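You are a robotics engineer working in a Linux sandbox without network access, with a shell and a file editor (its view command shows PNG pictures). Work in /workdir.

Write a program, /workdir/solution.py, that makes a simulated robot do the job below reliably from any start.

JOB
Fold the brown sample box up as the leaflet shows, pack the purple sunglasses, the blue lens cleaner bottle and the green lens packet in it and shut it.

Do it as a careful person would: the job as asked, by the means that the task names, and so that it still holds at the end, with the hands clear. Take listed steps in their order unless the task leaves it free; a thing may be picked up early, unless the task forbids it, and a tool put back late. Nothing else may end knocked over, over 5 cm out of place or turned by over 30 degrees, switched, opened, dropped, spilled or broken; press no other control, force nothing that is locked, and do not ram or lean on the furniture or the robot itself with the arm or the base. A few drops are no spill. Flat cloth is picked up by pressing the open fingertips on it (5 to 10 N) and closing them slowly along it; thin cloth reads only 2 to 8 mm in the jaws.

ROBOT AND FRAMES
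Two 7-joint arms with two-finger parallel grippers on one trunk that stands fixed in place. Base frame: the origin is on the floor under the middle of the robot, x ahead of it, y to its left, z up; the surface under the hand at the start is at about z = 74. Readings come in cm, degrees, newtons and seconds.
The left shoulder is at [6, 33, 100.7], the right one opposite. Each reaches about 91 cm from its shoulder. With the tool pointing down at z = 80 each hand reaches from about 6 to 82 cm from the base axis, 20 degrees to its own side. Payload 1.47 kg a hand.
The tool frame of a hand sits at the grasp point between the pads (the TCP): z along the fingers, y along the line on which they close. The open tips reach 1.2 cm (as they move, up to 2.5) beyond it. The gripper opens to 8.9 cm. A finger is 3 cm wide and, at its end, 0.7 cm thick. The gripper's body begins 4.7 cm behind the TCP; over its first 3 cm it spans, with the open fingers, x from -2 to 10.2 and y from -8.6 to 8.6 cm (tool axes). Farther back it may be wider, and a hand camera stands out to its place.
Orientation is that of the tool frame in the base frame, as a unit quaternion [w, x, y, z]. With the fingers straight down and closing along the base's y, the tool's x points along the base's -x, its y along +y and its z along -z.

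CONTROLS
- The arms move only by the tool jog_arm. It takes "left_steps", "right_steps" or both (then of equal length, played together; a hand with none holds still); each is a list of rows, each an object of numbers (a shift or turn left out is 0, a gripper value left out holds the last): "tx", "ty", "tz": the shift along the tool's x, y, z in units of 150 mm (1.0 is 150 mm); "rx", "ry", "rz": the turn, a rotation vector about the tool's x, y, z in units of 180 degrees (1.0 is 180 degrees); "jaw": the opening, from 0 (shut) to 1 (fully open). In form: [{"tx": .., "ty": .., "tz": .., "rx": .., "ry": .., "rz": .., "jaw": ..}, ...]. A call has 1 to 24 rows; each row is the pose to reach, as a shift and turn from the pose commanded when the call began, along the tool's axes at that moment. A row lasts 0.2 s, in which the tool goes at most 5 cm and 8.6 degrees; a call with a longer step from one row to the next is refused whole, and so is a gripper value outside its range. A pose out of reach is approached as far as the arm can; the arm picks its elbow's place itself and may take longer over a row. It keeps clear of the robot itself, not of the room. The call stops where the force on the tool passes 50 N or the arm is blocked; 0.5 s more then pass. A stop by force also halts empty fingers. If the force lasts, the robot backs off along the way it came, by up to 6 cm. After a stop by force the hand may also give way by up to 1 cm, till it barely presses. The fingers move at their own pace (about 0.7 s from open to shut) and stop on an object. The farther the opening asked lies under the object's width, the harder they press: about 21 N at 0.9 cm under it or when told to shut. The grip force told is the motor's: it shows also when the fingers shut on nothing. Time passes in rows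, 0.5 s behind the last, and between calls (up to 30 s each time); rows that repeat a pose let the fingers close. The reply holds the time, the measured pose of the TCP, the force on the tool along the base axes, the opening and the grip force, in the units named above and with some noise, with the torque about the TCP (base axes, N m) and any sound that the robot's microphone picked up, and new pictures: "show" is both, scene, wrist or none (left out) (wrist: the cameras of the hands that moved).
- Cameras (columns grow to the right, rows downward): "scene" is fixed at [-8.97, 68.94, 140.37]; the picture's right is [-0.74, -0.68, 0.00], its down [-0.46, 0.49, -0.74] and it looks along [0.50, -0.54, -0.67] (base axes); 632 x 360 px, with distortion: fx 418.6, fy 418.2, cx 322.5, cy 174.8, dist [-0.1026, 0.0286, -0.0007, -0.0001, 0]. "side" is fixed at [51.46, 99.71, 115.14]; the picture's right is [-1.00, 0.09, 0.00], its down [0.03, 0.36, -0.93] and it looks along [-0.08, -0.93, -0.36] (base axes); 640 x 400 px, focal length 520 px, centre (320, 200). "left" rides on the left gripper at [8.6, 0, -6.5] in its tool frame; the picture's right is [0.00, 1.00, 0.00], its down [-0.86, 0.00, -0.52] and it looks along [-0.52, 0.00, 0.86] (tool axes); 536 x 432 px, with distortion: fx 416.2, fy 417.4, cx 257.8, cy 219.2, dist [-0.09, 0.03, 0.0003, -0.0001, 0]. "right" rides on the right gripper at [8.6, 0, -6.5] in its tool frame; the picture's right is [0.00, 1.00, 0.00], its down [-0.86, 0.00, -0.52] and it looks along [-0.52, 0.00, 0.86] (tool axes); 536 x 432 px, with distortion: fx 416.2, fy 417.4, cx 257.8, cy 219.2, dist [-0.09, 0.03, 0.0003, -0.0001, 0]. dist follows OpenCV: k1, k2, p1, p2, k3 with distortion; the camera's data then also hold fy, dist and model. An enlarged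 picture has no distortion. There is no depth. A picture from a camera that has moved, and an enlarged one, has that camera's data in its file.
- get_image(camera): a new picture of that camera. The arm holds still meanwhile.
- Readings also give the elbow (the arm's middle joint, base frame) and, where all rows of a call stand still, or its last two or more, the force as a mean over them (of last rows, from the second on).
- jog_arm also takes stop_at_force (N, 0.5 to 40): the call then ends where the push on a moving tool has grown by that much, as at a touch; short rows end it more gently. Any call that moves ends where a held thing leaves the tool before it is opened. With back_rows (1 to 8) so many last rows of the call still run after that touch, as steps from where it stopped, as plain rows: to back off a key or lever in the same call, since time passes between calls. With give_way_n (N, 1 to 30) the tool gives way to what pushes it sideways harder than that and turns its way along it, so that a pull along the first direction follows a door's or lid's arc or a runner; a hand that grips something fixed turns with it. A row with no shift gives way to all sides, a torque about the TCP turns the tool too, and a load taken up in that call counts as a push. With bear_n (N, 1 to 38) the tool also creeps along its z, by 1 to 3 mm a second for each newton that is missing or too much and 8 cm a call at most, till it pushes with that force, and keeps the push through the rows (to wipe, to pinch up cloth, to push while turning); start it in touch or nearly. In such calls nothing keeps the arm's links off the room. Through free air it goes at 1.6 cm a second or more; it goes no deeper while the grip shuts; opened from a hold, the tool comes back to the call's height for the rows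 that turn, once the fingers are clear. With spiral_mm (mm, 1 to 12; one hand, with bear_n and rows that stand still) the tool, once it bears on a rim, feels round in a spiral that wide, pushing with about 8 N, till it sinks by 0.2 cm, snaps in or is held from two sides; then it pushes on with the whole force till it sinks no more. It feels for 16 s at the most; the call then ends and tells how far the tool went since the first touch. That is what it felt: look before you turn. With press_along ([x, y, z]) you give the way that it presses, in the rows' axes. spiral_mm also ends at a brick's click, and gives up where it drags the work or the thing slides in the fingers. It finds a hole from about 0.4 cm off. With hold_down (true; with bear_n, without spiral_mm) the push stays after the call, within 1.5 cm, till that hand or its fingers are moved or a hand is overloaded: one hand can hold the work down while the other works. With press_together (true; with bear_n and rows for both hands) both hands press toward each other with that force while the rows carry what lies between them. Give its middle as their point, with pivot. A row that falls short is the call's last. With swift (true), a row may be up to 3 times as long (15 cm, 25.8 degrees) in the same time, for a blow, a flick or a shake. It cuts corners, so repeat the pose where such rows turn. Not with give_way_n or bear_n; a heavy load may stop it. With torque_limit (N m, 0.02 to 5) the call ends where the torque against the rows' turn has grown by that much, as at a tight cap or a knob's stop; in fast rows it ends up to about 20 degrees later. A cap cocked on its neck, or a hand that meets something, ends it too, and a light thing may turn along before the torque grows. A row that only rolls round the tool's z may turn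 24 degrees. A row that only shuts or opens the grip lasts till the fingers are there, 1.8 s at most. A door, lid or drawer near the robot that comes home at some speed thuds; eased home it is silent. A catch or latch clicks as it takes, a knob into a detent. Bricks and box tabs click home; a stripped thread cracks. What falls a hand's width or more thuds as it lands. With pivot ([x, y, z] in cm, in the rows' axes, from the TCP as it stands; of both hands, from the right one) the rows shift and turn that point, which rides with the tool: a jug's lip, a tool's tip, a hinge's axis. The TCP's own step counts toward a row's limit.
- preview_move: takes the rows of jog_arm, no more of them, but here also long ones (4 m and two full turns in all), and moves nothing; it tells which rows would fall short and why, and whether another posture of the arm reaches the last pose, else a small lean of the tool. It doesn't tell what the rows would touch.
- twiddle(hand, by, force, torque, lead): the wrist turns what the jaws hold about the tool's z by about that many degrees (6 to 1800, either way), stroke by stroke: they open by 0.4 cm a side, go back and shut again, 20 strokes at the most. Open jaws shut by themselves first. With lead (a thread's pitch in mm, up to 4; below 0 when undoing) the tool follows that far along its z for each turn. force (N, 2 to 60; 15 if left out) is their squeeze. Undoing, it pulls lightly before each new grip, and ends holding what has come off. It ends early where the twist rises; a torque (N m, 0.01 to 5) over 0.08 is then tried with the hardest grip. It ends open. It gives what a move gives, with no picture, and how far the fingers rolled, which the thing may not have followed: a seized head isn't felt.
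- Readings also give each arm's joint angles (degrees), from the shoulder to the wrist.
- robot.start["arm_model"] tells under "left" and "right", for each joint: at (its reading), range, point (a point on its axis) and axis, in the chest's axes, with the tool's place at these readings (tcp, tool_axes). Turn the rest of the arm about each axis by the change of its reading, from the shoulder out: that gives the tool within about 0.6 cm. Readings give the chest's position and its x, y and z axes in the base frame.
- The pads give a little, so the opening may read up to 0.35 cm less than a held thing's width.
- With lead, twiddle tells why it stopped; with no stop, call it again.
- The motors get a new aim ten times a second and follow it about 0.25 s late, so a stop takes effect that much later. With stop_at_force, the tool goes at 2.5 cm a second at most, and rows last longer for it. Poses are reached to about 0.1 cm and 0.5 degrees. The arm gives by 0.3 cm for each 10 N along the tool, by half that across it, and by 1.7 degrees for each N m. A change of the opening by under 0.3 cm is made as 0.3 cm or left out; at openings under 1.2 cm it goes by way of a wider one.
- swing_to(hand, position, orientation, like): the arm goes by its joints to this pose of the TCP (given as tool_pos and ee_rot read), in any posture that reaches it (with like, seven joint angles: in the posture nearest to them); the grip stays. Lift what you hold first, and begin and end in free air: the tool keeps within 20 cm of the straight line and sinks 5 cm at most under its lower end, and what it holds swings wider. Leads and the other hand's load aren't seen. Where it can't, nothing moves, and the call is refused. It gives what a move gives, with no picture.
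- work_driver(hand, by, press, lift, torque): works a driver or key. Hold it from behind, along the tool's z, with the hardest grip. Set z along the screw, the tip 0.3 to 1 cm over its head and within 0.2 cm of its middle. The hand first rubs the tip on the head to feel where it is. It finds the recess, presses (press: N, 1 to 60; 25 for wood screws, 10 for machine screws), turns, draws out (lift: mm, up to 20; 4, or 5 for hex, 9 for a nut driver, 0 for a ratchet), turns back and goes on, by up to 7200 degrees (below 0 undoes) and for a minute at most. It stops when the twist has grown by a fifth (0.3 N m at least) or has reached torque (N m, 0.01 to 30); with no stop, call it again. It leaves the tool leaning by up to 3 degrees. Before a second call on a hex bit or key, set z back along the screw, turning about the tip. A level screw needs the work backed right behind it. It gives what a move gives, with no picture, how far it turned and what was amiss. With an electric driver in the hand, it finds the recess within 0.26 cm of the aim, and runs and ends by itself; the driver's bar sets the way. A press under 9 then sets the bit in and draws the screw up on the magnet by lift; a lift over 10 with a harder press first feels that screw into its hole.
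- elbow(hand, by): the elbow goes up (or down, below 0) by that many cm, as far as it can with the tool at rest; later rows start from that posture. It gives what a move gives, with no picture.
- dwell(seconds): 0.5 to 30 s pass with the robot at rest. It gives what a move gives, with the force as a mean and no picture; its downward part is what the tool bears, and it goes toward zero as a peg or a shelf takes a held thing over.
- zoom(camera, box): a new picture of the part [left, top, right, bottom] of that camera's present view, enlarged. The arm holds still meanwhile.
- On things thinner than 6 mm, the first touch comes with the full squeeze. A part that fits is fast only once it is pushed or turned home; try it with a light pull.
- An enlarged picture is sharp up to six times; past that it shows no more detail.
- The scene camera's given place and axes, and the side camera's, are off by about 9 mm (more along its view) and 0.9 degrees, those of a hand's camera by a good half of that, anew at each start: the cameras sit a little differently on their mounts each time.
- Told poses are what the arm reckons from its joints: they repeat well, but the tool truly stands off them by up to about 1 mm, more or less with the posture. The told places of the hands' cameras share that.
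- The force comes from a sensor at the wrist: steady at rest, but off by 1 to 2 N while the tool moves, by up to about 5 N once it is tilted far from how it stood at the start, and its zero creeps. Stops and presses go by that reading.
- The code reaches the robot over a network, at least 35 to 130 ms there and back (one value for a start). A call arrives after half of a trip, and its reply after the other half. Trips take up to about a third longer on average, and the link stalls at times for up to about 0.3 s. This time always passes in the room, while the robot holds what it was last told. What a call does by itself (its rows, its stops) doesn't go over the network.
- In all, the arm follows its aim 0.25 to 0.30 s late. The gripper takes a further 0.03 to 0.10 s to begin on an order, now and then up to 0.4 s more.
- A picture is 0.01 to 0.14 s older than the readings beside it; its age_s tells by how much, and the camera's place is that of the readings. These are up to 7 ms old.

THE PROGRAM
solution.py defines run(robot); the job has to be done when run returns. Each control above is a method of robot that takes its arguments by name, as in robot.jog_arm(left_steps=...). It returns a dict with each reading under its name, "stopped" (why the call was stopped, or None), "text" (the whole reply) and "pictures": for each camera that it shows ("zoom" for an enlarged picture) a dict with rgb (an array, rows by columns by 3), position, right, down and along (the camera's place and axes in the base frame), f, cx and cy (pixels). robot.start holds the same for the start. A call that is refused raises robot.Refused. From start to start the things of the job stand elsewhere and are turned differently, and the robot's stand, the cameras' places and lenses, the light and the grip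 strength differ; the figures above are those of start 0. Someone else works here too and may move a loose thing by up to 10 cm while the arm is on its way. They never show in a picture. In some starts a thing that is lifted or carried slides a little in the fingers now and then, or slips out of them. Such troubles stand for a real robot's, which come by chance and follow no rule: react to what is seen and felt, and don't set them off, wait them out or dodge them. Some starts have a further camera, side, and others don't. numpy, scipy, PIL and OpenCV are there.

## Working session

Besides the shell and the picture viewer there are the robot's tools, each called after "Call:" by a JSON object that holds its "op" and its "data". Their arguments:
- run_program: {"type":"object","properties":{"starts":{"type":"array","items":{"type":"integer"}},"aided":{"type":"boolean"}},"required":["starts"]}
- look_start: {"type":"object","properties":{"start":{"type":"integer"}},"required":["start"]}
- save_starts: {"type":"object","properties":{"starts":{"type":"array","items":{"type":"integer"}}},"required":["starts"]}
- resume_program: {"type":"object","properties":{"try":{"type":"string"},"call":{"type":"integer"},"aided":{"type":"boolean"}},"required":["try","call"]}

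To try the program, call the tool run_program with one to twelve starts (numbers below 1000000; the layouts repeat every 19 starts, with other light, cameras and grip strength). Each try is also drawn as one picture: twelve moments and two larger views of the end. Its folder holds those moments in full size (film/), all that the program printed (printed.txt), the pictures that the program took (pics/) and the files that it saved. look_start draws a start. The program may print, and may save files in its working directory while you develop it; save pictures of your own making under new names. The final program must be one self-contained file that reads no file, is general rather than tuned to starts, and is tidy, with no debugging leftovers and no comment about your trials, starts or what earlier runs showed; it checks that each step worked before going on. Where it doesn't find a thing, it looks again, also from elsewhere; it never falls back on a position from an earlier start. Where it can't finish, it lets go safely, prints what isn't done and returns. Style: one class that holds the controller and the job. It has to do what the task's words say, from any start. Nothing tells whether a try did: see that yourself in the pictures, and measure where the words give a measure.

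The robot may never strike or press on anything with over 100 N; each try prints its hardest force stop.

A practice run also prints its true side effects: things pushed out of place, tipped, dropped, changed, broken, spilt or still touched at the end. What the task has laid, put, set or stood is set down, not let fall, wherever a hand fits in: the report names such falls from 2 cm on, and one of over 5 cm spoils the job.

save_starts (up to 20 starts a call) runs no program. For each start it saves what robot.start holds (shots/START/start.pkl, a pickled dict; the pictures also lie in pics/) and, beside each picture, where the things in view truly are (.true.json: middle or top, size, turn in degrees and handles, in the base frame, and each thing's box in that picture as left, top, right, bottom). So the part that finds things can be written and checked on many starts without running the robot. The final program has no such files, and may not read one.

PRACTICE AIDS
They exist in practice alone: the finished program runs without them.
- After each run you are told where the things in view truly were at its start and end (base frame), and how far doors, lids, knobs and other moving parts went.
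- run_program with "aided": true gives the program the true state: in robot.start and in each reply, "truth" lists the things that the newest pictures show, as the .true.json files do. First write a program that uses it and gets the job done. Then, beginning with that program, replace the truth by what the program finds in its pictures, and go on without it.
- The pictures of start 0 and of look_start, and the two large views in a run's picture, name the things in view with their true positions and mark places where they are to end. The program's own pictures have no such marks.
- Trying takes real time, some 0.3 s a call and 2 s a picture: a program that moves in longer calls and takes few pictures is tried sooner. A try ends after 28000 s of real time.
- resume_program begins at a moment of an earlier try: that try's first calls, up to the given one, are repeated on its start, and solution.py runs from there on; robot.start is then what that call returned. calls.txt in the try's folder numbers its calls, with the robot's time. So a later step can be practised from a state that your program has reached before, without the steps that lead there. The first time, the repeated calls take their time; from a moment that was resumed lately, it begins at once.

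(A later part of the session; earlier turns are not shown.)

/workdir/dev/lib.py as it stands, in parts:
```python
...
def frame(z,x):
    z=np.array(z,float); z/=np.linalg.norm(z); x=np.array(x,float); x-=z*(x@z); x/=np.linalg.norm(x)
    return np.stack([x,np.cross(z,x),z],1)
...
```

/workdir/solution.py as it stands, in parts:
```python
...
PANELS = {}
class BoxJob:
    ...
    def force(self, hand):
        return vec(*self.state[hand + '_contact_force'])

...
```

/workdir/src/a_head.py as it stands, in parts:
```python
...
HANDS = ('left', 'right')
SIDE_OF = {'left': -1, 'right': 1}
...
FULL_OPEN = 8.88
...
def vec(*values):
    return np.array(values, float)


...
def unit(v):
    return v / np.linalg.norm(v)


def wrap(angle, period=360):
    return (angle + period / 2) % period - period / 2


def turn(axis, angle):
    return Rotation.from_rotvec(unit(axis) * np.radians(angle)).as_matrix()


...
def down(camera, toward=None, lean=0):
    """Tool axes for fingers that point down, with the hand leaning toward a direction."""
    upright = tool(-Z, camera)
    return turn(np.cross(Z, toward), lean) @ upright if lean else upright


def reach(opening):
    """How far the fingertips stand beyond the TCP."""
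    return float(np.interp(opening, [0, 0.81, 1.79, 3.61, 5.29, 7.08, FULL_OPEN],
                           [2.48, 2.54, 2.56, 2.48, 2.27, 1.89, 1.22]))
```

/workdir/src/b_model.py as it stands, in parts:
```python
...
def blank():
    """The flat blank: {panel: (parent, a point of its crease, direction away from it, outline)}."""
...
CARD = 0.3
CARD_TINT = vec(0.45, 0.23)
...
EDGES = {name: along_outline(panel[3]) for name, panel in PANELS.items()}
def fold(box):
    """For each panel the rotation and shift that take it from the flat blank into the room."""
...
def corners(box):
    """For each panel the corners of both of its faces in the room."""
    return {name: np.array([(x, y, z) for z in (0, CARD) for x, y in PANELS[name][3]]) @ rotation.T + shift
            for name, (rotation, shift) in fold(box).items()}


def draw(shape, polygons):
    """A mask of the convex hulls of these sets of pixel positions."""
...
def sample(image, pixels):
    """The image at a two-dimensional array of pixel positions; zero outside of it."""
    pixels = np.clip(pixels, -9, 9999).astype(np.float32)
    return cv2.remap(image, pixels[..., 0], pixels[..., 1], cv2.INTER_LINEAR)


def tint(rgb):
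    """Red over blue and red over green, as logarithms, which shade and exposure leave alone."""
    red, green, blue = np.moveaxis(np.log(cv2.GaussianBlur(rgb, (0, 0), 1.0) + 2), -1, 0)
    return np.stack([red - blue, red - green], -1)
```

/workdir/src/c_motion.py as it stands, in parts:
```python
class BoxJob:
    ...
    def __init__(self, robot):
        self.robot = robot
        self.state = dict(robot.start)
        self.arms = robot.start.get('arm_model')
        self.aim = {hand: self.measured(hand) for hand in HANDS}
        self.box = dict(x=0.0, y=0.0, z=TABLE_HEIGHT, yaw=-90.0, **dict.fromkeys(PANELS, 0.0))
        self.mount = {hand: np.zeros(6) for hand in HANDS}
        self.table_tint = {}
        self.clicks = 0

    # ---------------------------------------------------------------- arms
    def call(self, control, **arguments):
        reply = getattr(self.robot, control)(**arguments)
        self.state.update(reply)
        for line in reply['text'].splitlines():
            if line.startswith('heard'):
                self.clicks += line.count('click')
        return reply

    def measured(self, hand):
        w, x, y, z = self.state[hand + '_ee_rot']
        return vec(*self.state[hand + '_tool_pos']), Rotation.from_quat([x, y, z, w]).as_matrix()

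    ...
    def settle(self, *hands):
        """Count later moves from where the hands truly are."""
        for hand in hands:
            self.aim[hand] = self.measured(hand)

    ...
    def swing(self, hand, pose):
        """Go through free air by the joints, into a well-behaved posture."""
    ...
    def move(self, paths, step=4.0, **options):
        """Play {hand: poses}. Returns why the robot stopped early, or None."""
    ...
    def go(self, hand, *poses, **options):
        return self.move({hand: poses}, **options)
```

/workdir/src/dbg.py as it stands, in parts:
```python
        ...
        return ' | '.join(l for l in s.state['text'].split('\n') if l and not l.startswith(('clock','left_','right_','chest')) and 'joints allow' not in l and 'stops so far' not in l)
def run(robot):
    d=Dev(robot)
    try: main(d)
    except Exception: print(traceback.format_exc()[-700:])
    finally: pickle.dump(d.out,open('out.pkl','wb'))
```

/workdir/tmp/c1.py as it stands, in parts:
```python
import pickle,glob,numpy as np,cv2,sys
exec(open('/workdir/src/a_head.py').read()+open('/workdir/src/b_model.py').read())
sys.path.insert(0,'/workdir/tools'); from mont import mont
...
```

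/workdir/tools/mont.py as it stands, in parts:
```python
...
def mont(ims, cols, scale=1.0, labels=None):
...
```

View /workdir/tmp/v.png

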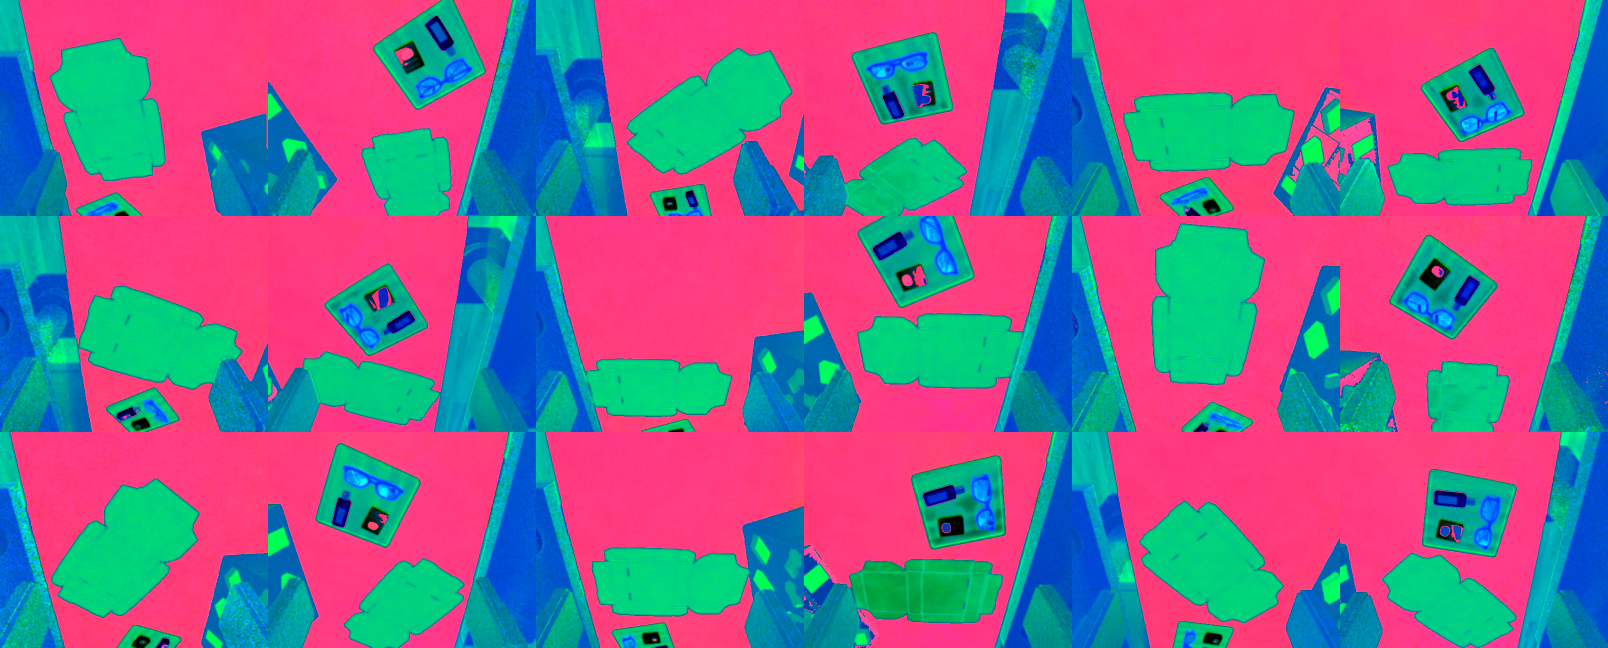

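```bash
cd /workdir && cat > src/d_vision.py <<'E'
    # ---------------------------------------------------------------- eyes

    def look(self, hand):
        """A picture from a hand's camera, undistorted, with masks of card and of bare table."""
        picture = self.call('get_image', camera=hand)['pictures'][hand]
        lens = np.array([[picture['f'], 0, picture['cx']], [0, picture.get('fy', picture['f']), picture['cy']], [0, 0, 1]])
        rgb = picture['rgb'].astype(np.float32)
        if picture.get('dist') is not None:
            rgb = cv2.undistort(rgb, lens, vec(*picture['dist']))
        tints = tint(rgb)
        lit = cv2.blur(rgb.max(2), (3, 3)) > 62
        if hand not in self.table_tint:
            self.table_tint[hand] = self.commonest_tint(tints[lit])
        tints -= self.table_tint[hand]
        brown = tints @ CARD_TINT / (CARD_TINT @ CARD_TINT)
        other = np.abs(tints @ unit(vec(-CARD_TINT[1], CARD_TINT[0])))
        return dict(hand=hand, lens=lens, rgb=rgb, tints=tints, position=vec(*picture['position']),
                    axes=np.array([picture['right'], picture['down'], picture['along']]).T,
                    card=(lit & (brown > 0.5) & (brown < 2) & (other < 0.15)).astype(np.float32),
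                    table=(lit & (np.abs(brown - 0.1) < 0.35) & (other < 0.04) & (rgb.max(2) < 240)).astype(np.float32))

    @staticmethod
    def commonest_tint(tints):
        """The table's tint: the commonest one in the less brown half of a wide view."""
        tints = tints[tints[:, 0] <= np.median(tints[:, 0]) + 0.05]
        counts, first, second = np.histogram2d(*tints.T, bins=120, range=[(-0.6, 0.6)] * 2)
        i, j = np.unravel_index(cv2.GaussianBlur(counts, (0, 0), 1.2).argmax(), counts.shape)
        return vec(first[i], second[j]) + 0.005

    def camera(self, view):
        """The place and axes of a view's camera, corrected for how it sits on its mount."""
        mount = self.mount[view['hand']]
        return (view['position'] + view['axes'] @ mount[:3],
                view['axes'] @ Rotation.from_rotvec(mount[3:], degrees=True).as_matrix())

    def project(self, view, points):
        position, axes = self.camera(view)
        local = (points - position) @ axes @ view['lens'].T
        return local[..., :2] / np.maximum(local[..., 2:], 0.5)

    def silhouette(self, view, box, scale=1):
        panels = list(corners(box).values())
        pixels = (self.project(view, np.concatenate(panels)) + 0.5) / scale - 0.5
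        shape = tuple(size // scale for size in view['card'].shape)
        return draw(shape, np.split(pixels, np.cumsum([len(panel) for panel in panels])[:-1]))

    def overlap(self, views, box):
        """How much card, less bare table, the views show where the box is supposed to be."""
        total = 0
        for view in views:
            if 'coarse' not in view:
                rows, columns = view['card'].shape
                view['coarse'] = cv2.resize(view['card'] - view['table'], (columns // 4, rows // 4),
                                            interpolation=cv2.INTER_AREA)
            total += float((self.silhouette(view, box, 4) * view['coarse']).sum())
        return total

    def align(self, views, box, strides):
        """Climb to the best overlap by changing the given values, in ever smaller strides."""
        best = self.overlap(views, box)
        for part in (1, 0.5, 0.25):
            for _ in range(12):
                before = best
                for key, stride in strides.items():
                    for change in (stride * part, -stride * part):
                        trial = {**box, key: box[key] + change}
                        score = self.overlap(views, trial)
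                        if score > best + 3:
                            box, best = trial, score
                            break
                if best == before:
                    break
        return box, best

    def outline(self, view):
        """Points of the card that should stand out against the table, with their outward normals."""
        mask = self.silhouette(view, self.box).astype(np.float32)
        names, points, pixels, normals = [], [], [], []
        for name, (rotation, shift) in fold(self.box).items():
            flat, directions = EDGES[name]
            faces = np.array([flat, flat + CARD * Z])
            seen = self.project(view, faces @ rotation.T + shift)
            run = self.project(view, (flat + 0.1 * directions) @ rotation.T + shift) - seen[0]
            across = run[:, ::-1] * (1, -1) / (np.linalg.norm(run, axis=1, keepdims=True) + 1e-9)
            for normal in (across, -across):
                outer = (seen * normal).sum(2).argmax(0), np.arange(len(flat))
                probe = sample(mask, seen[outer][:, None] + normal[:, None] * vec(-5, -2, 2, 4, 7)[:, None])
                keep = (probe[:, :2].min(1) > 0.5) & (probe[:, 2:].max(1) < 0.5)
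                keep &= ((seen[outer] > 8) & (seen[outer] < vec(*mask.shape[::-1]) - 8)).all(1)
                names += [name] * int(keep.sum())
                points.append(faces[outer][keep])
                pixels.append(seen[outer][keep])
                normals.append(normal[keep])
        return np.array(names), np.concatenate(points), np.concatenate(pixels), np.concatenate(normals)

    def match_edges(self, view, search):
        """Look across the expected outline for the step from card to table, this many pixels each way."""
        names, points, pixels, normals = self.outline(view)
        if not len(names):
            return None
        offsets = np.arange(-search - 6, search + 7)
        lines = pixels[:, None] + normals[:, None] * offsets[:, None]
        card, table, rgb = (sample(view[key], lines) for key in ('card', 'table', 'rgb'))
        middles, rows = np.arange(6, len(offsets) - 6), np.arange(len(names))[:, None]
        inside = card[:, middles[:, None] - np.arange(1, 6)].mean(2)
        outside = table[:, middles[:, None] + np.arange(1, 6)].mean(2)
        quality = np.minimum(inside, outside)
        best = (inside + outside - 0.3 * np.abs(offsets[middles]) / search).argmax(1)
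        window = rgb[rows, middles[best][:, None] + np.arange(-5, 6)]
        chroma = window[..., 0] - window[..., 2] * (window[:, -2:, 0].sum(1) / (window[:, -2:, 2].sum(1) + 1))[:, None]
        covered = np.clip(chroma / np.maximum(chroma[:, :3].mean(1, keepdims=True), 1), 0, 1)
        shift = offsets[middles][best] + covered[:, 3:9].sum(1) - 2.5
        found = quality[rows[:, 0], best] > 0.65
        wrong = ~found & ((table[:, 6 + search - 3] > 0.5) | (card[:, 6 + search + 4] > 0.5) & (table.max(1) > 0.5))
        return dict(view=view, names=names[found], points=points[found], normals=normals[found],
                    targets=(pixels + normals * shift[:, None])[found], wrong=names[wrong])

    def misses(self, matches):
        """How many pixels each matched edge point is from where the model has it."""
        placed = fold(self.box)
        errors = []
        for match in matches:
            points = np.zeros_like(match['points'])
            for name in set(match['names']):
                chosen = match['names'] == name
                points[chosen] = match['points'][chosen] @ placed[name][0].T + placed[name][1]
            errors.append(((self.project(match['view'], points) - match['targets']) * match['normals']).sum(1))
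        return np.concatenate(errors)

    def fit(self, views, spread, searches=(14, 6, 3), calibrate=False):
        """Fit the values named in spread, which tells how far off each may be, to the card's edges.

        With calibrate, the cameras' mounts are fitted too. Returns the share of edges that agree.
        """
        hands = sorted({view['hand'] for view in views}) if calibrate else []
        prior = vec(*[self.box[key] for key in spread], *[0] * 6 * len(hands))
        sigma = vec(*spread.values(), *[0.5, 0.5, 0.5, 0.6, 0.6, 0.6] * len(hands))
        values = np.concatenate([prior[:len(spread)], *[self.mount[hand] for hand in hands]])

        def errors(trial):
            self.box.update(zip(spread, trial.tolist()))
            self.mount.update(zip(hands, trial[len(spread):].reshape(-1, 6)))
            return self.misses(matches)

        for search in searches:
            matches = [match for match in (self.match_edges(view, search) for view in views) if match]
            if sum(len(match['names']) for match in matches) < 12:
                return 0.0
            for _ in range(3):
                now = errors(values)
                slopes = np.array([(errors(values + nudge) - now) * 100 for nudge in np.diag(sigma / 100)]).T
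                weights = 0.5 / (1 + (now / (0.4 * search)) ** 2)
                values = values - sigma * np.linalg.solve(slopes.T @ (slopes * weights[:, None]) + np.eye(len(values)),
                                                          slopes.T @ (now * weights) + (values - prior) / sigma)
            now = errors(values)
        return float((np.abs(now) < 2.5).sum() / (len(now) + sum(len(match['wrong']) for match in matches)))

    def top_view(self, views, key):
        """Where on the table's plane any of the views shows card or bare table."""
        return np.max([sample(view[key], self.project(view, GRID + Z * self.box['z'])) for view in views], 0) > 0.5

E
cat >> src/b_model.py <<'E'

CELL = 0.5
GRID = np.stack(np.meshgrid(np.arange(5, 95, CELL), np.arange(-40, 75, CELL), [0.0], indexing='ij'), -1)[:, :, 0]

E
cat > src/e_place.py <<'E'
    # ---------------------------------------------------------------- laying the blank out

    def find_blank(self, views):
        """Find the flat blank, wherever it lies and however it is turned."""
        card = cv2.erode(self.top_view(views, 'card').astype(np.uint8), np.ones((15, 15), np.uint8))
        count, _, stats, middles = cv2.connectedComponentsWithStats(card)
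        if count < 2:
            return False
        column, row = middles[1 + stats[1:, cv2.CC_STAT_AREA].argmax()]
        middle = GRID[int(row), int(column)]
        trials = []
        for yaw in range(-270, 90, 30):
            x, y, _ = middle - turn(Z, yaw) @ (5 * Y)
            trials.append(self.align(views, {**self.box, 'x': x, 'y': y, 'yaw': yaw}, dict(x=2, y=2, yaw=10)))
        self.box = max(trials, key=lambda trial: trial[1])[0]
        self.box['yaw'] = wrap(self.box['yaw'] + 90) - 90
        return self.fit(views, dict(x=2, y=2, yaw=5), (20, 12, 6, 3), calibrate=True) > 0.8

E
cat > tools/off.py <<'E'
"""offline helpers"""
import pickle,glob,sys,time
sys.path.insert(0,'/workdir/tools'); from mont import mont
exec(''.join(open(f).read() for f in sorted(glob.glob('/workdir/src/[a-k]_*.py'))))
np.set_printoptions(precision=2,suppress=True,linewidth=170)
def runs(g): return sorted(glob.glob('/workdir/runs/'+g),key=lambda s:(s.split('/')[-1][:3],int(s.split('start')[-1])))
class Off(BoxJob):
    def __init__(s,run):
        s.o=pickle.load(open(run+'/out.pkl','rb')); s.n=int(run.split('start')[-1])
        class R: start=pickle.load(open(f'/workdir/shots/{s.n%19}/start.pkl','rb'))
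        super().__init__(R)
    def view(s,i):
        p=s.o['pics'][i]; s.call=lambda *a,**k:{'pictures':{p['camera']:p}}; v=s.look(p['camera']); v['truth']=p['truth']; return v
    def overlay(s,v,search=3,k=2):
        im=cv2.resize(np.clip(v['rgb'],0,255).astype(np.uint8)[:,:,::-1],None,fx=k,fy=k,interpolation=cv2.INTER_CUBIC)
        P=lambda q:tuple(int(round((c+0.5)*k-0.5)) for c in q)
        for q in s.outline(v)[2]: cv2.circle(im,P(q),1,(0,0,255),-1)
        m=s.match_edges(v,search)
        if m:
            for q in m['targets']: cv2.circle(im,P(q),1,(255,0,0),-1)
        return im
def save(ims,cols,scale=1,labels=None): cv2.imwrite('/workdir/tmp/v.png',mont(ims,cols,scale,labels))
E
cat > tmp/c2.py <<'E'
exec(open('/workdir/tools/off.py').read())
ims=[]
for r in runs('038*'):
    d=Off(r); vs=[d.view(0),d.view(1)]; t=time.time(); ok=d.find_blank(vs); t=time.time()-t
    b=vs[1]['truth']['brown sample box']; q=d.fit(vs,dict(x=2,y=2,yaw=5),(3,),calibrate=True); e=d.misses([d.match_edges(v,3) for v in vs])
    print(d.n,ok,round(q,2),vec(d.box['x']-b['centre'][0],d.box['y']-b['centre'][1],d.box['yaw']-b['yaw']),d.mount['left'],d.mount['right'],len(e),e.mean().round(2),e.std().round(2),f'{t:.1f}s')
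    if d.n in(5,6): ims+=[d.overlay(v) for v in vs]
save(ims,2,0.9)
E
python3 tmp/c2.py
```

```text
0 True 0.97 [ 0.39 -0.07 -0.21] [-0.12 -0.26 -0.77 -0.73 -0.36 -0.12] [-0.12 -0.38 -0.57 -0.1  -0.21  0.11] 427 0.11 0.73 1.3s
1 True 0.97 [-0.28 -0.21  0.45] [ 0.22  0.48 -0.27 -0.31 -0.13 -0.09] [ 0.22  0.01  0.51  0.21  0.12 -0.53] 418 0.07 0.72 1.2s
2 True 0.97 [ 0.05  0.17 -0.51] [ 0.06 -0.35  0.86 -0.25 -0.4   0.24] [ 0.06 -0.28  0.74  0.16  0.57 -0.3 ] 501 0.06 0.73 1.1s
3 True 0.97 [-0.03  0.64  0.57] [ 0.02  0.17 -0.25 -0.24  0.    0.05] [ 0.02  0.13 -0.18 -0.35 -0.52 -0.44] 432 0.1 0.77 1.2s
4 True 0.97 [-0.29  0.24  0.03] [ 0.11 -0.41  0.39 -0.37  0.15 -0.  ] [ 0.12 -0.   -0.28 -0.07 -0.07 -0.27] 434 0.12 0.71 1.2s
5 True 0.97 [-0.09  0.24 -0.61] [ 0.15 -0.58  0.12 -0.25  0.41  0.05] [ 0.15 -0.18 -0.55 -0.62 -0.04 -0.25] 406 0.1 0.74 1.3s
6 True 0.97 [ 0.23  0.57 -0.33] [ 0.18 -0.16  0.7   0.32  0.19 -0.07] [ 0.18  0.34 -0.12 -0.34  0.32 -0.11] 450 0.08 0.72 1.3s
7 True 0.98 [-0.37 -0.06  0.  ] [ 0.09 -0.07  0.36 -0.21  0.36  0.12] [ 0.09 -0.1   0.42 -0.26  0.11 -0.08] 480 0.06 0.72 1.1s
8 True 0.97 [ 0.33 -0.01 -0.01] [-0.03 -0.03  0.05  0.32  0.16  0.02] [-0.03 -0.29  0.49  0.13  0.49  0.45] 461 0.06 0.74 1.2s
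9 True 0.97 [-0.25  0.01 -0.15] [ 0.11 -0.47  0.58 -0.21 -0.15 -0.23] [ 0.11 -0.16  0.08 -0.15  0.09 -0.11] 421 0.09 0.78 1.1s
10 True 0.97 [0.69 0.5  0.42] [ 0.06 -0.23  0.06  0.41 -0.15  0.07] [ 0.06  0.08 -0.45 -0.17  0.16 -0.22] 480 0.08 0.73 1.2s
11 True 0.97 [-0.19 -0.63 -0.64] [-0.15  0.03 -0.2   0.11 -0.2  -0.1 ] [-0.15 -0.11  0.04 -0.24 -0.45  0.14] 366 0.08 0.74 1.1s
```

View /workdir/tmp/v.png

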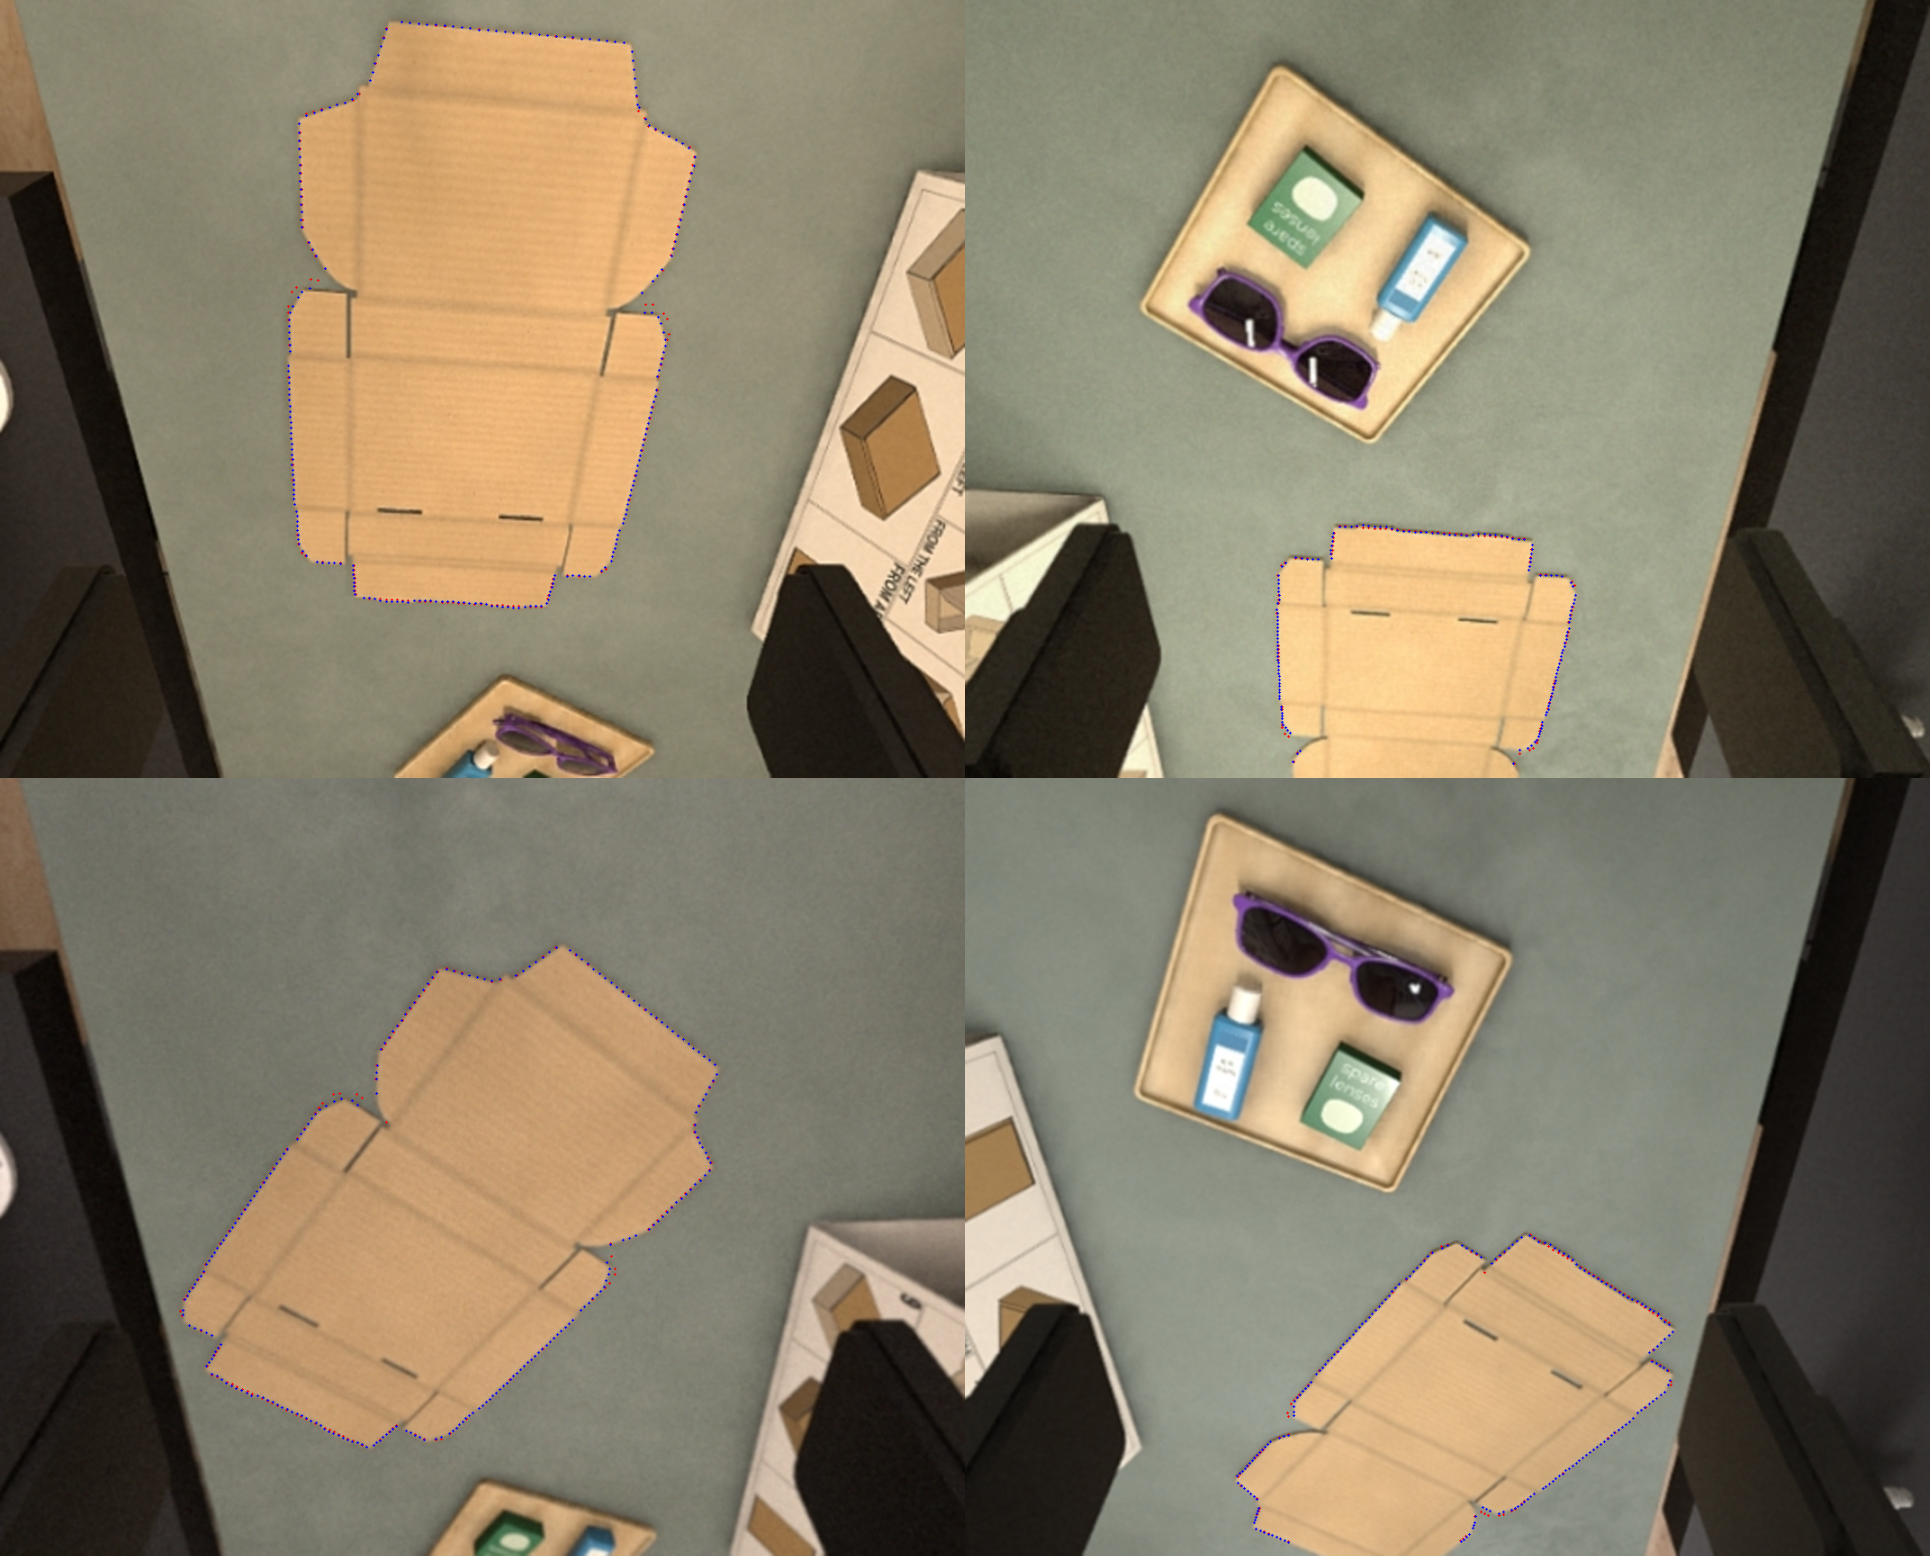

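```bash
cd /workdir && python3 - <<'E'
s=open('src/d_vision.py').read()
s=s.replace("""                    card=(lit & (brown""","""                    lit=lit.astype(np.float32), card=(lit & (brown""")
s=s.replace('"""Where on the table\'s plane any of the views shows card or bare table."""','"""Where on the table\'s plane any of the views has this mask set."""')
open('src/d_vision.py','w').write(s)
s=open('src/a_head.py').read()
s+='''
def tip(rotation, direction, opening=0):
    """The corner or edge of the fingertips, in tool axes, that stands out most in a direction."""
    x, y, _ = np.sign(np.round(direction @ rotation, 1))
    return vec(1.5 * x, (opening / 2 + 0.6) * y, reach(opening))

'''
open('src/a_head.py','w').write(s)
s=open('src/c_motion.py').read()
s=s.replace("        self.clicks = 0\n","        self.table_edge = None\n        self.clicks = 0\n")
s+='''    def frame(self):
        """The origin and axes of the box frame."""
        return vec(self.box['x'], self.box['y'], self.box['z']), turn(Z, self.box['yaw'])

    def pose(self, point, rotation, offset=None, opening=0):
        """The pose that brings a point of the tool, by default the tips' middle, to a point of the box frame."""
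        origin, axes = self.frame()
        offset = reach(opening) * Z if offset is None else offset
        return origin + axes @ (point - rotation @ offset), axes @ rotation, opening

    def touch(self, hand, pose, force=2.5):
        """Move gently toward a pose until something is felt. Returns how far short of it the hand stopped."""
        self.settle(hand)
        self.go(hand, pose, step=0.3, stop_at_force=force)
        return float(np.linalg.norm(self.measured(hand)[0] - pose[0]))

    def lift(self, *hands, by=9):
        self.move({hand: [(self.measured(hand)[0] + Z * height, None, None) for height in (0.3, by)] for hand in hands})
        self.settle(*hands)

'''
open('src/c_motion.py','w').write(s)
E
cat >> src/e_place.py <<'E'
    def survey(self):
        """Look over the whole table from both sides and find the blank. Returns the views."""
        for x, inward in ((45, 0), (50, 10), (40, 15)):
            self.swing('left', (vec(x, 52 - inward, self.box['z'] + 42), down(Y), FULL_OPEN))
            self.swing('right', (vec(45, inward - 25, self.box['z'] + 42), down(-Y), FULL_OPEN))
            views = [self.look(hand) for hand in HANDS]
            if self.find_blank(views):
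                return views
        raise RuntimeError('the flat box was not found')

    def obstacles(self, views):
        """Find the table's front edge. Returns the cells of the table that are taken by other things."""
        bare = self.top_view(views, 'table')
        own = draw(bare.shape, [(panel[:, 1::-1] - GRID[0, 0, 1::-1]) / CELL for panel in corners(self.box).values()])
        own = cv2.dilate(own, np.ones((5, 5), np.uint8)) > 0
        others = self.top_view(views, 'lit') & ~bare & ~own
        votes = (bare.astype(float) - (~bare & ~own))[:, np.abs(GRID[0, :, 1] - 20) < 30].sum(1)
        self.table_edge = float(GRID[np.cumsum(votes)[:int(45 / CELL)].argmin(), 0, 0] + CELL / 2)
        others &= GRID[..., 0] > self.table_edge + 1.5
        return cv2.morphologyEx(others.astype(np.uint8), cv2.MORPH_OPEN, np.ones((3, 3), np.uint8)) > 0

    def work_place(self, taken):
        """Where the blank is folded: beside the tray, its front over the table's edge, its lid to the back."""
        beside = taken & (GRID[..., 0] < self.table_edge + 43) & (GRID[..., 1] < self.box['y'] - 3)
        return vec(self.table_edge + 13.4, GRID[beside][:, 1].max(initial=-3) + 18, -90)

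    def drag_path(self, taken, goal):
        """Poses (x, y, yaw) that take the blank to the goal by the shortest way that is clear."""
        room = cv2.distanceTransform((~taken & (GRID[..., 0] > self.table_edge - 7)).astype(np.uint8), cv2.DIST_L2, 5) * CELL
        outline = np.concatenate([points[::2] for points, _ in EDGES.values()]) @ (1, 1j, 0)
        start = vec(self.box['x'], self.box['y'], self.box['yaw'])

        def cost(path):
            points = path[:, :1] + 1j * path[:, 1:2] + outline * np.exp(1j * np.radians(path[:, 2:]))
            cells = (np.stack([points.imag, points.real], -1) - GRID[0, 0, 1::-1]) / CELL
            gaps = sample(room, np.clip(cells, 0, vec(*room.shape[::-1]) - 1)).min(1)
            steps = np.linalg.norm(np.diff(path * (1, 1, 0.2), axis=0), axis=1)
            return float(steps @ (1 + 5 * np.maximum(2.2 - gaps[1:], 0) ** 2) + 300 * max(min(gaps[0], 1.2) - gaps.min(), 0))

        vias = [(start + goal) / 2] + [start + (goal - start) * (along, along, turned) + (dx, dy, 0)
                                       for along in (0, 0.5, 1) for turned in (0, 0.5, 1)
                                       for dx in (-4, 0, 4) for dy in (0, 3, 6, 10, 14)]
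        return min((np.vstack([np.linspace(start, via, 13), np.linspace(via, goal, 13)[1:]]) for via in vias), key=cost)

    def drag(self, path):
        """Slide the blank along the path under two pressing fingers. Returns without moving it if it has gone."""
        path = path[np.abs(path[:, 2] - path[0, 2]) <= 56]
        middle = (path[0, 2] + path[-1, 2]) / 2

        def finger(hand, place, height):
            outward = -SIDE_OF[hand] * Y
            rotation = down(outward, outward, 18)
            point = vec(*place[:2], self.box['z'] + CARD + height) + 11.5 * turn(Z, place[2] - middle) @ outward
            return point - rotation @ tip(rotation, -Z), rotation, 0

        self.move({hand: [finger(hand, path[0], 14), finger(hand, path[0], 2.5)] for hand in HANDS})
        if self.fit([self.look(hand) for hand in HANDS], dict(x=0.3, y=0.3, yaw=1), (25, 10, 5)) > 0.5:
            felt = [self.touch(hand, finger(hand, path[0], -1.5)) - 1.5 for hand in HANDS]
            self.note('felt', felt)
            self.move({hand: [finger(hand, place, height - 0.45) for place in [path[0], *path]]
                       for hand, height in zip(HANDS, felt)}, step=1.5)
            self.note('dragged')
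        self.lift(*HANDS, by=14)

    def lay_out(self):
        """Bring the blank to the work place, and learn there how the cameras sit on the hands."""
        for _ in range(7):
            views = self.survey()
            taken = self.obstacles(views)
            goal = self.work_place(taken)
            miss = vec(self.box['x'], self.box['y'], self.box['yaw']) - goal
            self.note('miss', miss, goal)
            if abs(miss[0]) < 0.8 and -1 < miss[1] < 2.5 and abs(miss[2]) < 2.5:
                for point, camera in ((vec(12, 12, 27), vec(0.26, 0.97, 0)), (vec(13, 3, 24), X)):
                    self.move({hand: [self.pose(point * (sx, 1, 1), down(camera * (sx, 1, 1)), opening=FULL_OPEN)]
                               for hand, sx in SIDE_OF.items()})
                    views += [self.look(hand) for hand in HANDS]
                if self.fit(views, dict(x=1, y=1, yaw=2), (20, 10, 5, 3), calibrate=True) > 0.8:
                    return
            else:
                self.drag(self.drag_path(taken, goal))
        raise RuntimeError('the flat box could not be laid out for folding')

E
cat > src/k_note.py <<'E'
    def note(self, *words):
        pass

E
cat > tmp/c3.py <<'E'
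exec(open('/workdir/tools/off.py').read())
ims=[]
for r in runs('038*'):
    d=Off(r); vs=[d.view(0),d.view(1)]; ok=d.find_blank(vs); t=time.time()
    tk=d.obstacles(vs); g=d.work_place(tk); p=d.drag_path(tk,g)
    print(d.n,d.table_edge,g,p[0],p[12],f'{time.time()-t:.1f}s')
    im=np.stack([tk*255,d.top_view(vs,'table')*90,d.top_view(vs,'card')*150],-1).astype(np.uint8); im=cv2.resize(im,None,fx=2,fy=2,interpolation=cv2.INTER_NEAREST)
    for k,pl in enumerate(p[::4]):
        m=draw(im.shape[:2],[(c[:,1::-1]-GRID[0,0,1::-1])/CELL*2 for c in corners({**d.box,'x':pl[0],'y':pl[1],'yaw':pl[2]}).values()])
        cv2.drawContours(im,cv2.findContours(m,cv2.RETR_EXTERNAL,cv2.CHAIN_APPROX_NONE)[0],-1,(255,255,255) if k==6 else (0,200,255),1)
    ims.append(im[::-1,::-1].copy())
save(ims,4)
E
python3 tmp/c3.py
```

```text
0 20.25 [ 33.65  15.   -90.  ] [40.99 20.13 10.79] [40.99 20.13 10.79] 0.0s
1 29.25 [ 42.65  17.   -90.  ] [ 51.83  23.   -50.54] [ 47.24  20.   -70.27] 0.0s
2 19.75 [ 33.15  22.5  -90.  ] [ 40.78  22.88 -87.51] [ 33.15  22.5  -90.  ] 0.0s
3 29.25 [ 42.65  24.   -90.  ] [  49.17   25.84 -110.42] [  45.91   24.92 -100.21] 0.0s
4 19.25 [ 32.65  15.   -90.  ] [ 36.98   5.74 -90.97] [ 34.82  10.37 -90.48] 0.0s
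5 19.75 [ 33.15  17.   -90.  ] [45.92 26.94 -4.61] [45.92 26.94 -4.61] 0.0s
6 19.75 [ 33.15  15.   -90.  ] [ 39.74  20.85 -36.33] [ 36.44  17.92 -63.17] 0.1s
7 19.25 [ 32.65  15.   -90.  ] [ 41.02  15.44 -92.03] [ 41.02  15.44 -92.03] 0.1s
8 25.25 [ 38.65  17.   -90.  ] [  46.22   25.18 -138.  ] [  42.44   21.09 -114.  ] 0.1s
9 29.25 [ 42.65  15.   -90.  ] [47.64 21.18  0.84] [47.64 21.18  0.84] 0.1s
10 25.25 [ 38.65  23.   -90.  ] [  49.29   24.17 -116.58] [  42.65   23.   -103.29] 0.1s
11 19.25 [ 32.65  15.   -90.  ] [ 41.23  29.87 -15.64] [ 32.65  15.   -90.  ] 0.1s
```

View /workdir/tmp/v.png

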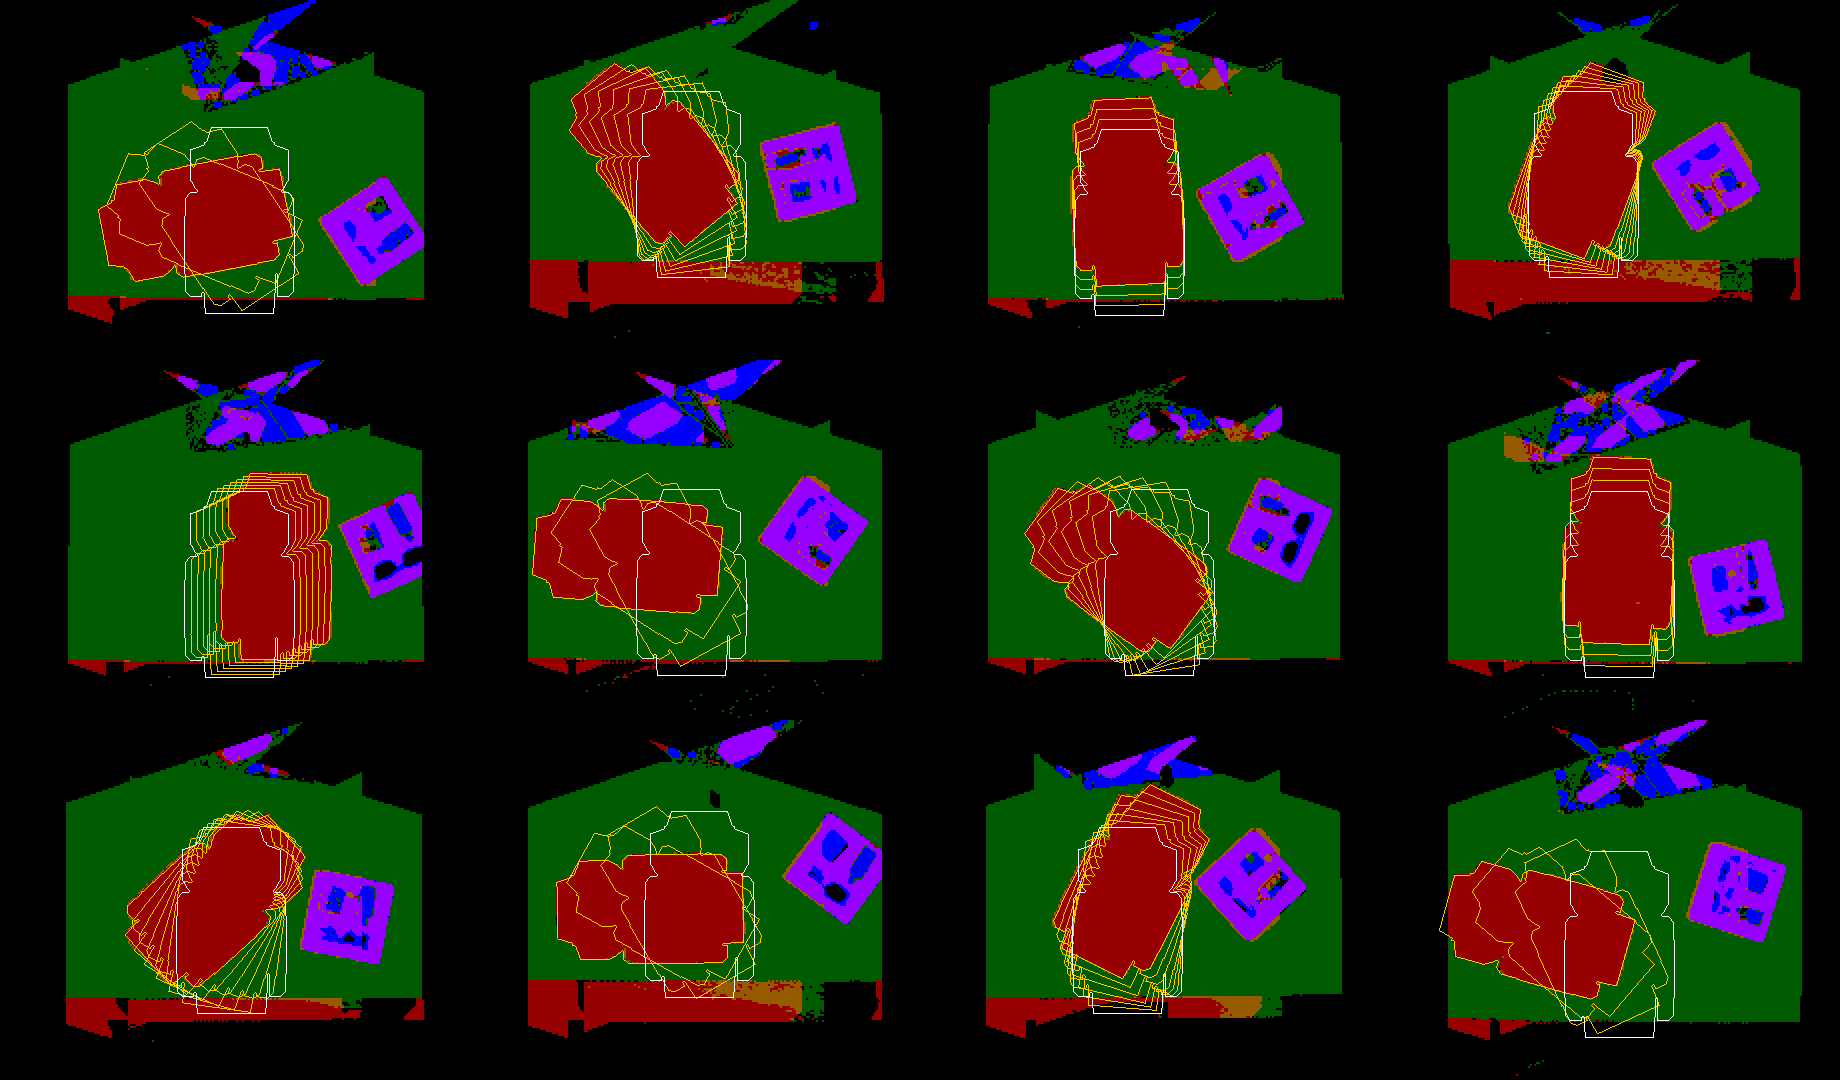

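```bash
cd /workdir && python3 - <<'E'
s=open('src/d_vision.py').read()
s=s.replace("""        return dict(hand=hand, lens=lens, rgb=rgb, tints=tints, position=vec(*picture['position']),
                    axes=np.array([picture['right'], picture['down'], picture['along']]).T,
                    lit=lit.astype(np.float32), card=(lit & (brown > 0.5) & (brown < 2) & (other < 0.15)).astype(np.float32),
                    table=(lit & (np.abs(brown - 0.1) < 0.35) & (other < 0.04) & (rgb.max(2) < 240)).astype(np.float32))
""","""        card = lit & (brown > 0.5) & (brown < 2) & (other < 0.15)
        table = lit & (np.abs(brown - 0.1) < 0.35) & (other < 0.035)
        if table.any():
            table &= rgb[..., 1] < min(245, 1.4 * np.median(rgb[table, 1]))
        return dict(hand=hand, lens=lens, rgb=rgb, tints=tints, position=vec(*picture['position']),
                    axes=np.array([picture['right'], picture['down'], picture['along']]).T,
                    lit=lit.astype(np.float32), card=card.astype(np.float32), table=table.astype(np.float32))
""")
open('src/d_vision.py','w').write(s)
s=open('src/e_place.py').read()
s=s.replace("""calibrate=True) > 0.8:
                    return
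""","""calibrate=True) > 0.8:
                    self.obstacles(views[:2])
                    return
""")
open('src/e_place.py','w').write(s)
s=open('src/dbg.py').read()
s=s.replace("def run(robot):","""    def err(s):
        b=s.T.get('brown sample box')
        if not b: return ''
        yaw=b['yaw']; l,r=s.T.get('left side'),s.T.get('right side')
        return f"box({s.box['x']:.1f},{s.box['y']:.1f},{s.box['yaw']:.1f}) err({s.box['x']-b['centre'][0]:.2f},{s.box['y']-b['centre'][1]:.2f},{wrap(s.box['yaw']-yaw):.1f})"+(f" tilt{b['tilt']}" if b['tilt'] else '')
    def Fb(s,h): return (s.frame()[1].T@s.force(h)).round(0).astype(int)
    def note(s,*w):
        o=' '.join((f"{x}={s.T[NAMES[x]]['now']:.0f}" if NAMES[x] in s.T else x+'=?') if isinstance(x,str) and x in NAMES else str(np.round(x,2) if not isinstance(x,str) else x) for x in w)
        print(f"{len(s.out['log'])-1} t{s.state['clock']:.0f} {o} L{s.Fb('left')} R{s.Fb('right')} {s.err()}")
    def fit(s,views,spread,*a,**k):
        q=super().fit(views,spread,*a,**k)
        print(f"  fit#{len(s.out['pics'])-1} {q:.2f} {s.err()}",' '.join(f"{k}={s.box[k]:.0f}/{s.T[NAMES[k]]['now'] if NAMES[k] in s.T else -99:.0f}" for k in spread if k in NAMES)); return q
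    def checkpoint(s,name):
        s.out.setdefault('cp',{})[name]=(len(s.out['log'])-1+s.out.get('base',0),pickle.dumps({k:v for k,v in vars(s).items() if k not in('robot','out','state')})); print('CHECKPOINT',name,s.out['cp'][name][0])
    def restore(s,run,name):
        import glob
        n,b=pickle.load(open(glob.glob(f'/workdir/runs/{run}/out.pkl')[0],'rb'))['cp'][name]; T=s.T; vars(s).update(pickle.loads(b)); s.T.update(T); s.out['base']=n
NAMES={'front':'front wall','rim':'wall top','inner':'inner wall','back':'back wall','lid':'lid','flap':'lid flap',**{f'{h} wing':f'{h} lid wing' for h in HANDS},**{k:k for k in PANELS if 'side' in k or 'ear' in k}}
def run(robot):""")
open('src/dbg.py','w').write(s)
E
cat > tools/b.sh <<'E'
#!/bin/bash
cd /workdir; cat src/[a-k]_*.py src/dbg.py src/$1.py > solution.py; python3 -m py_compile solution.py
E
chmod +x tools/b.sh
cat > src/t2.py <<'E'
def main(d):
    d.lay_out(); print(d.mount,d.table_edge); d.checkpoint('laid')
E
tools/b.sh t2
```

```text
(no output)
```

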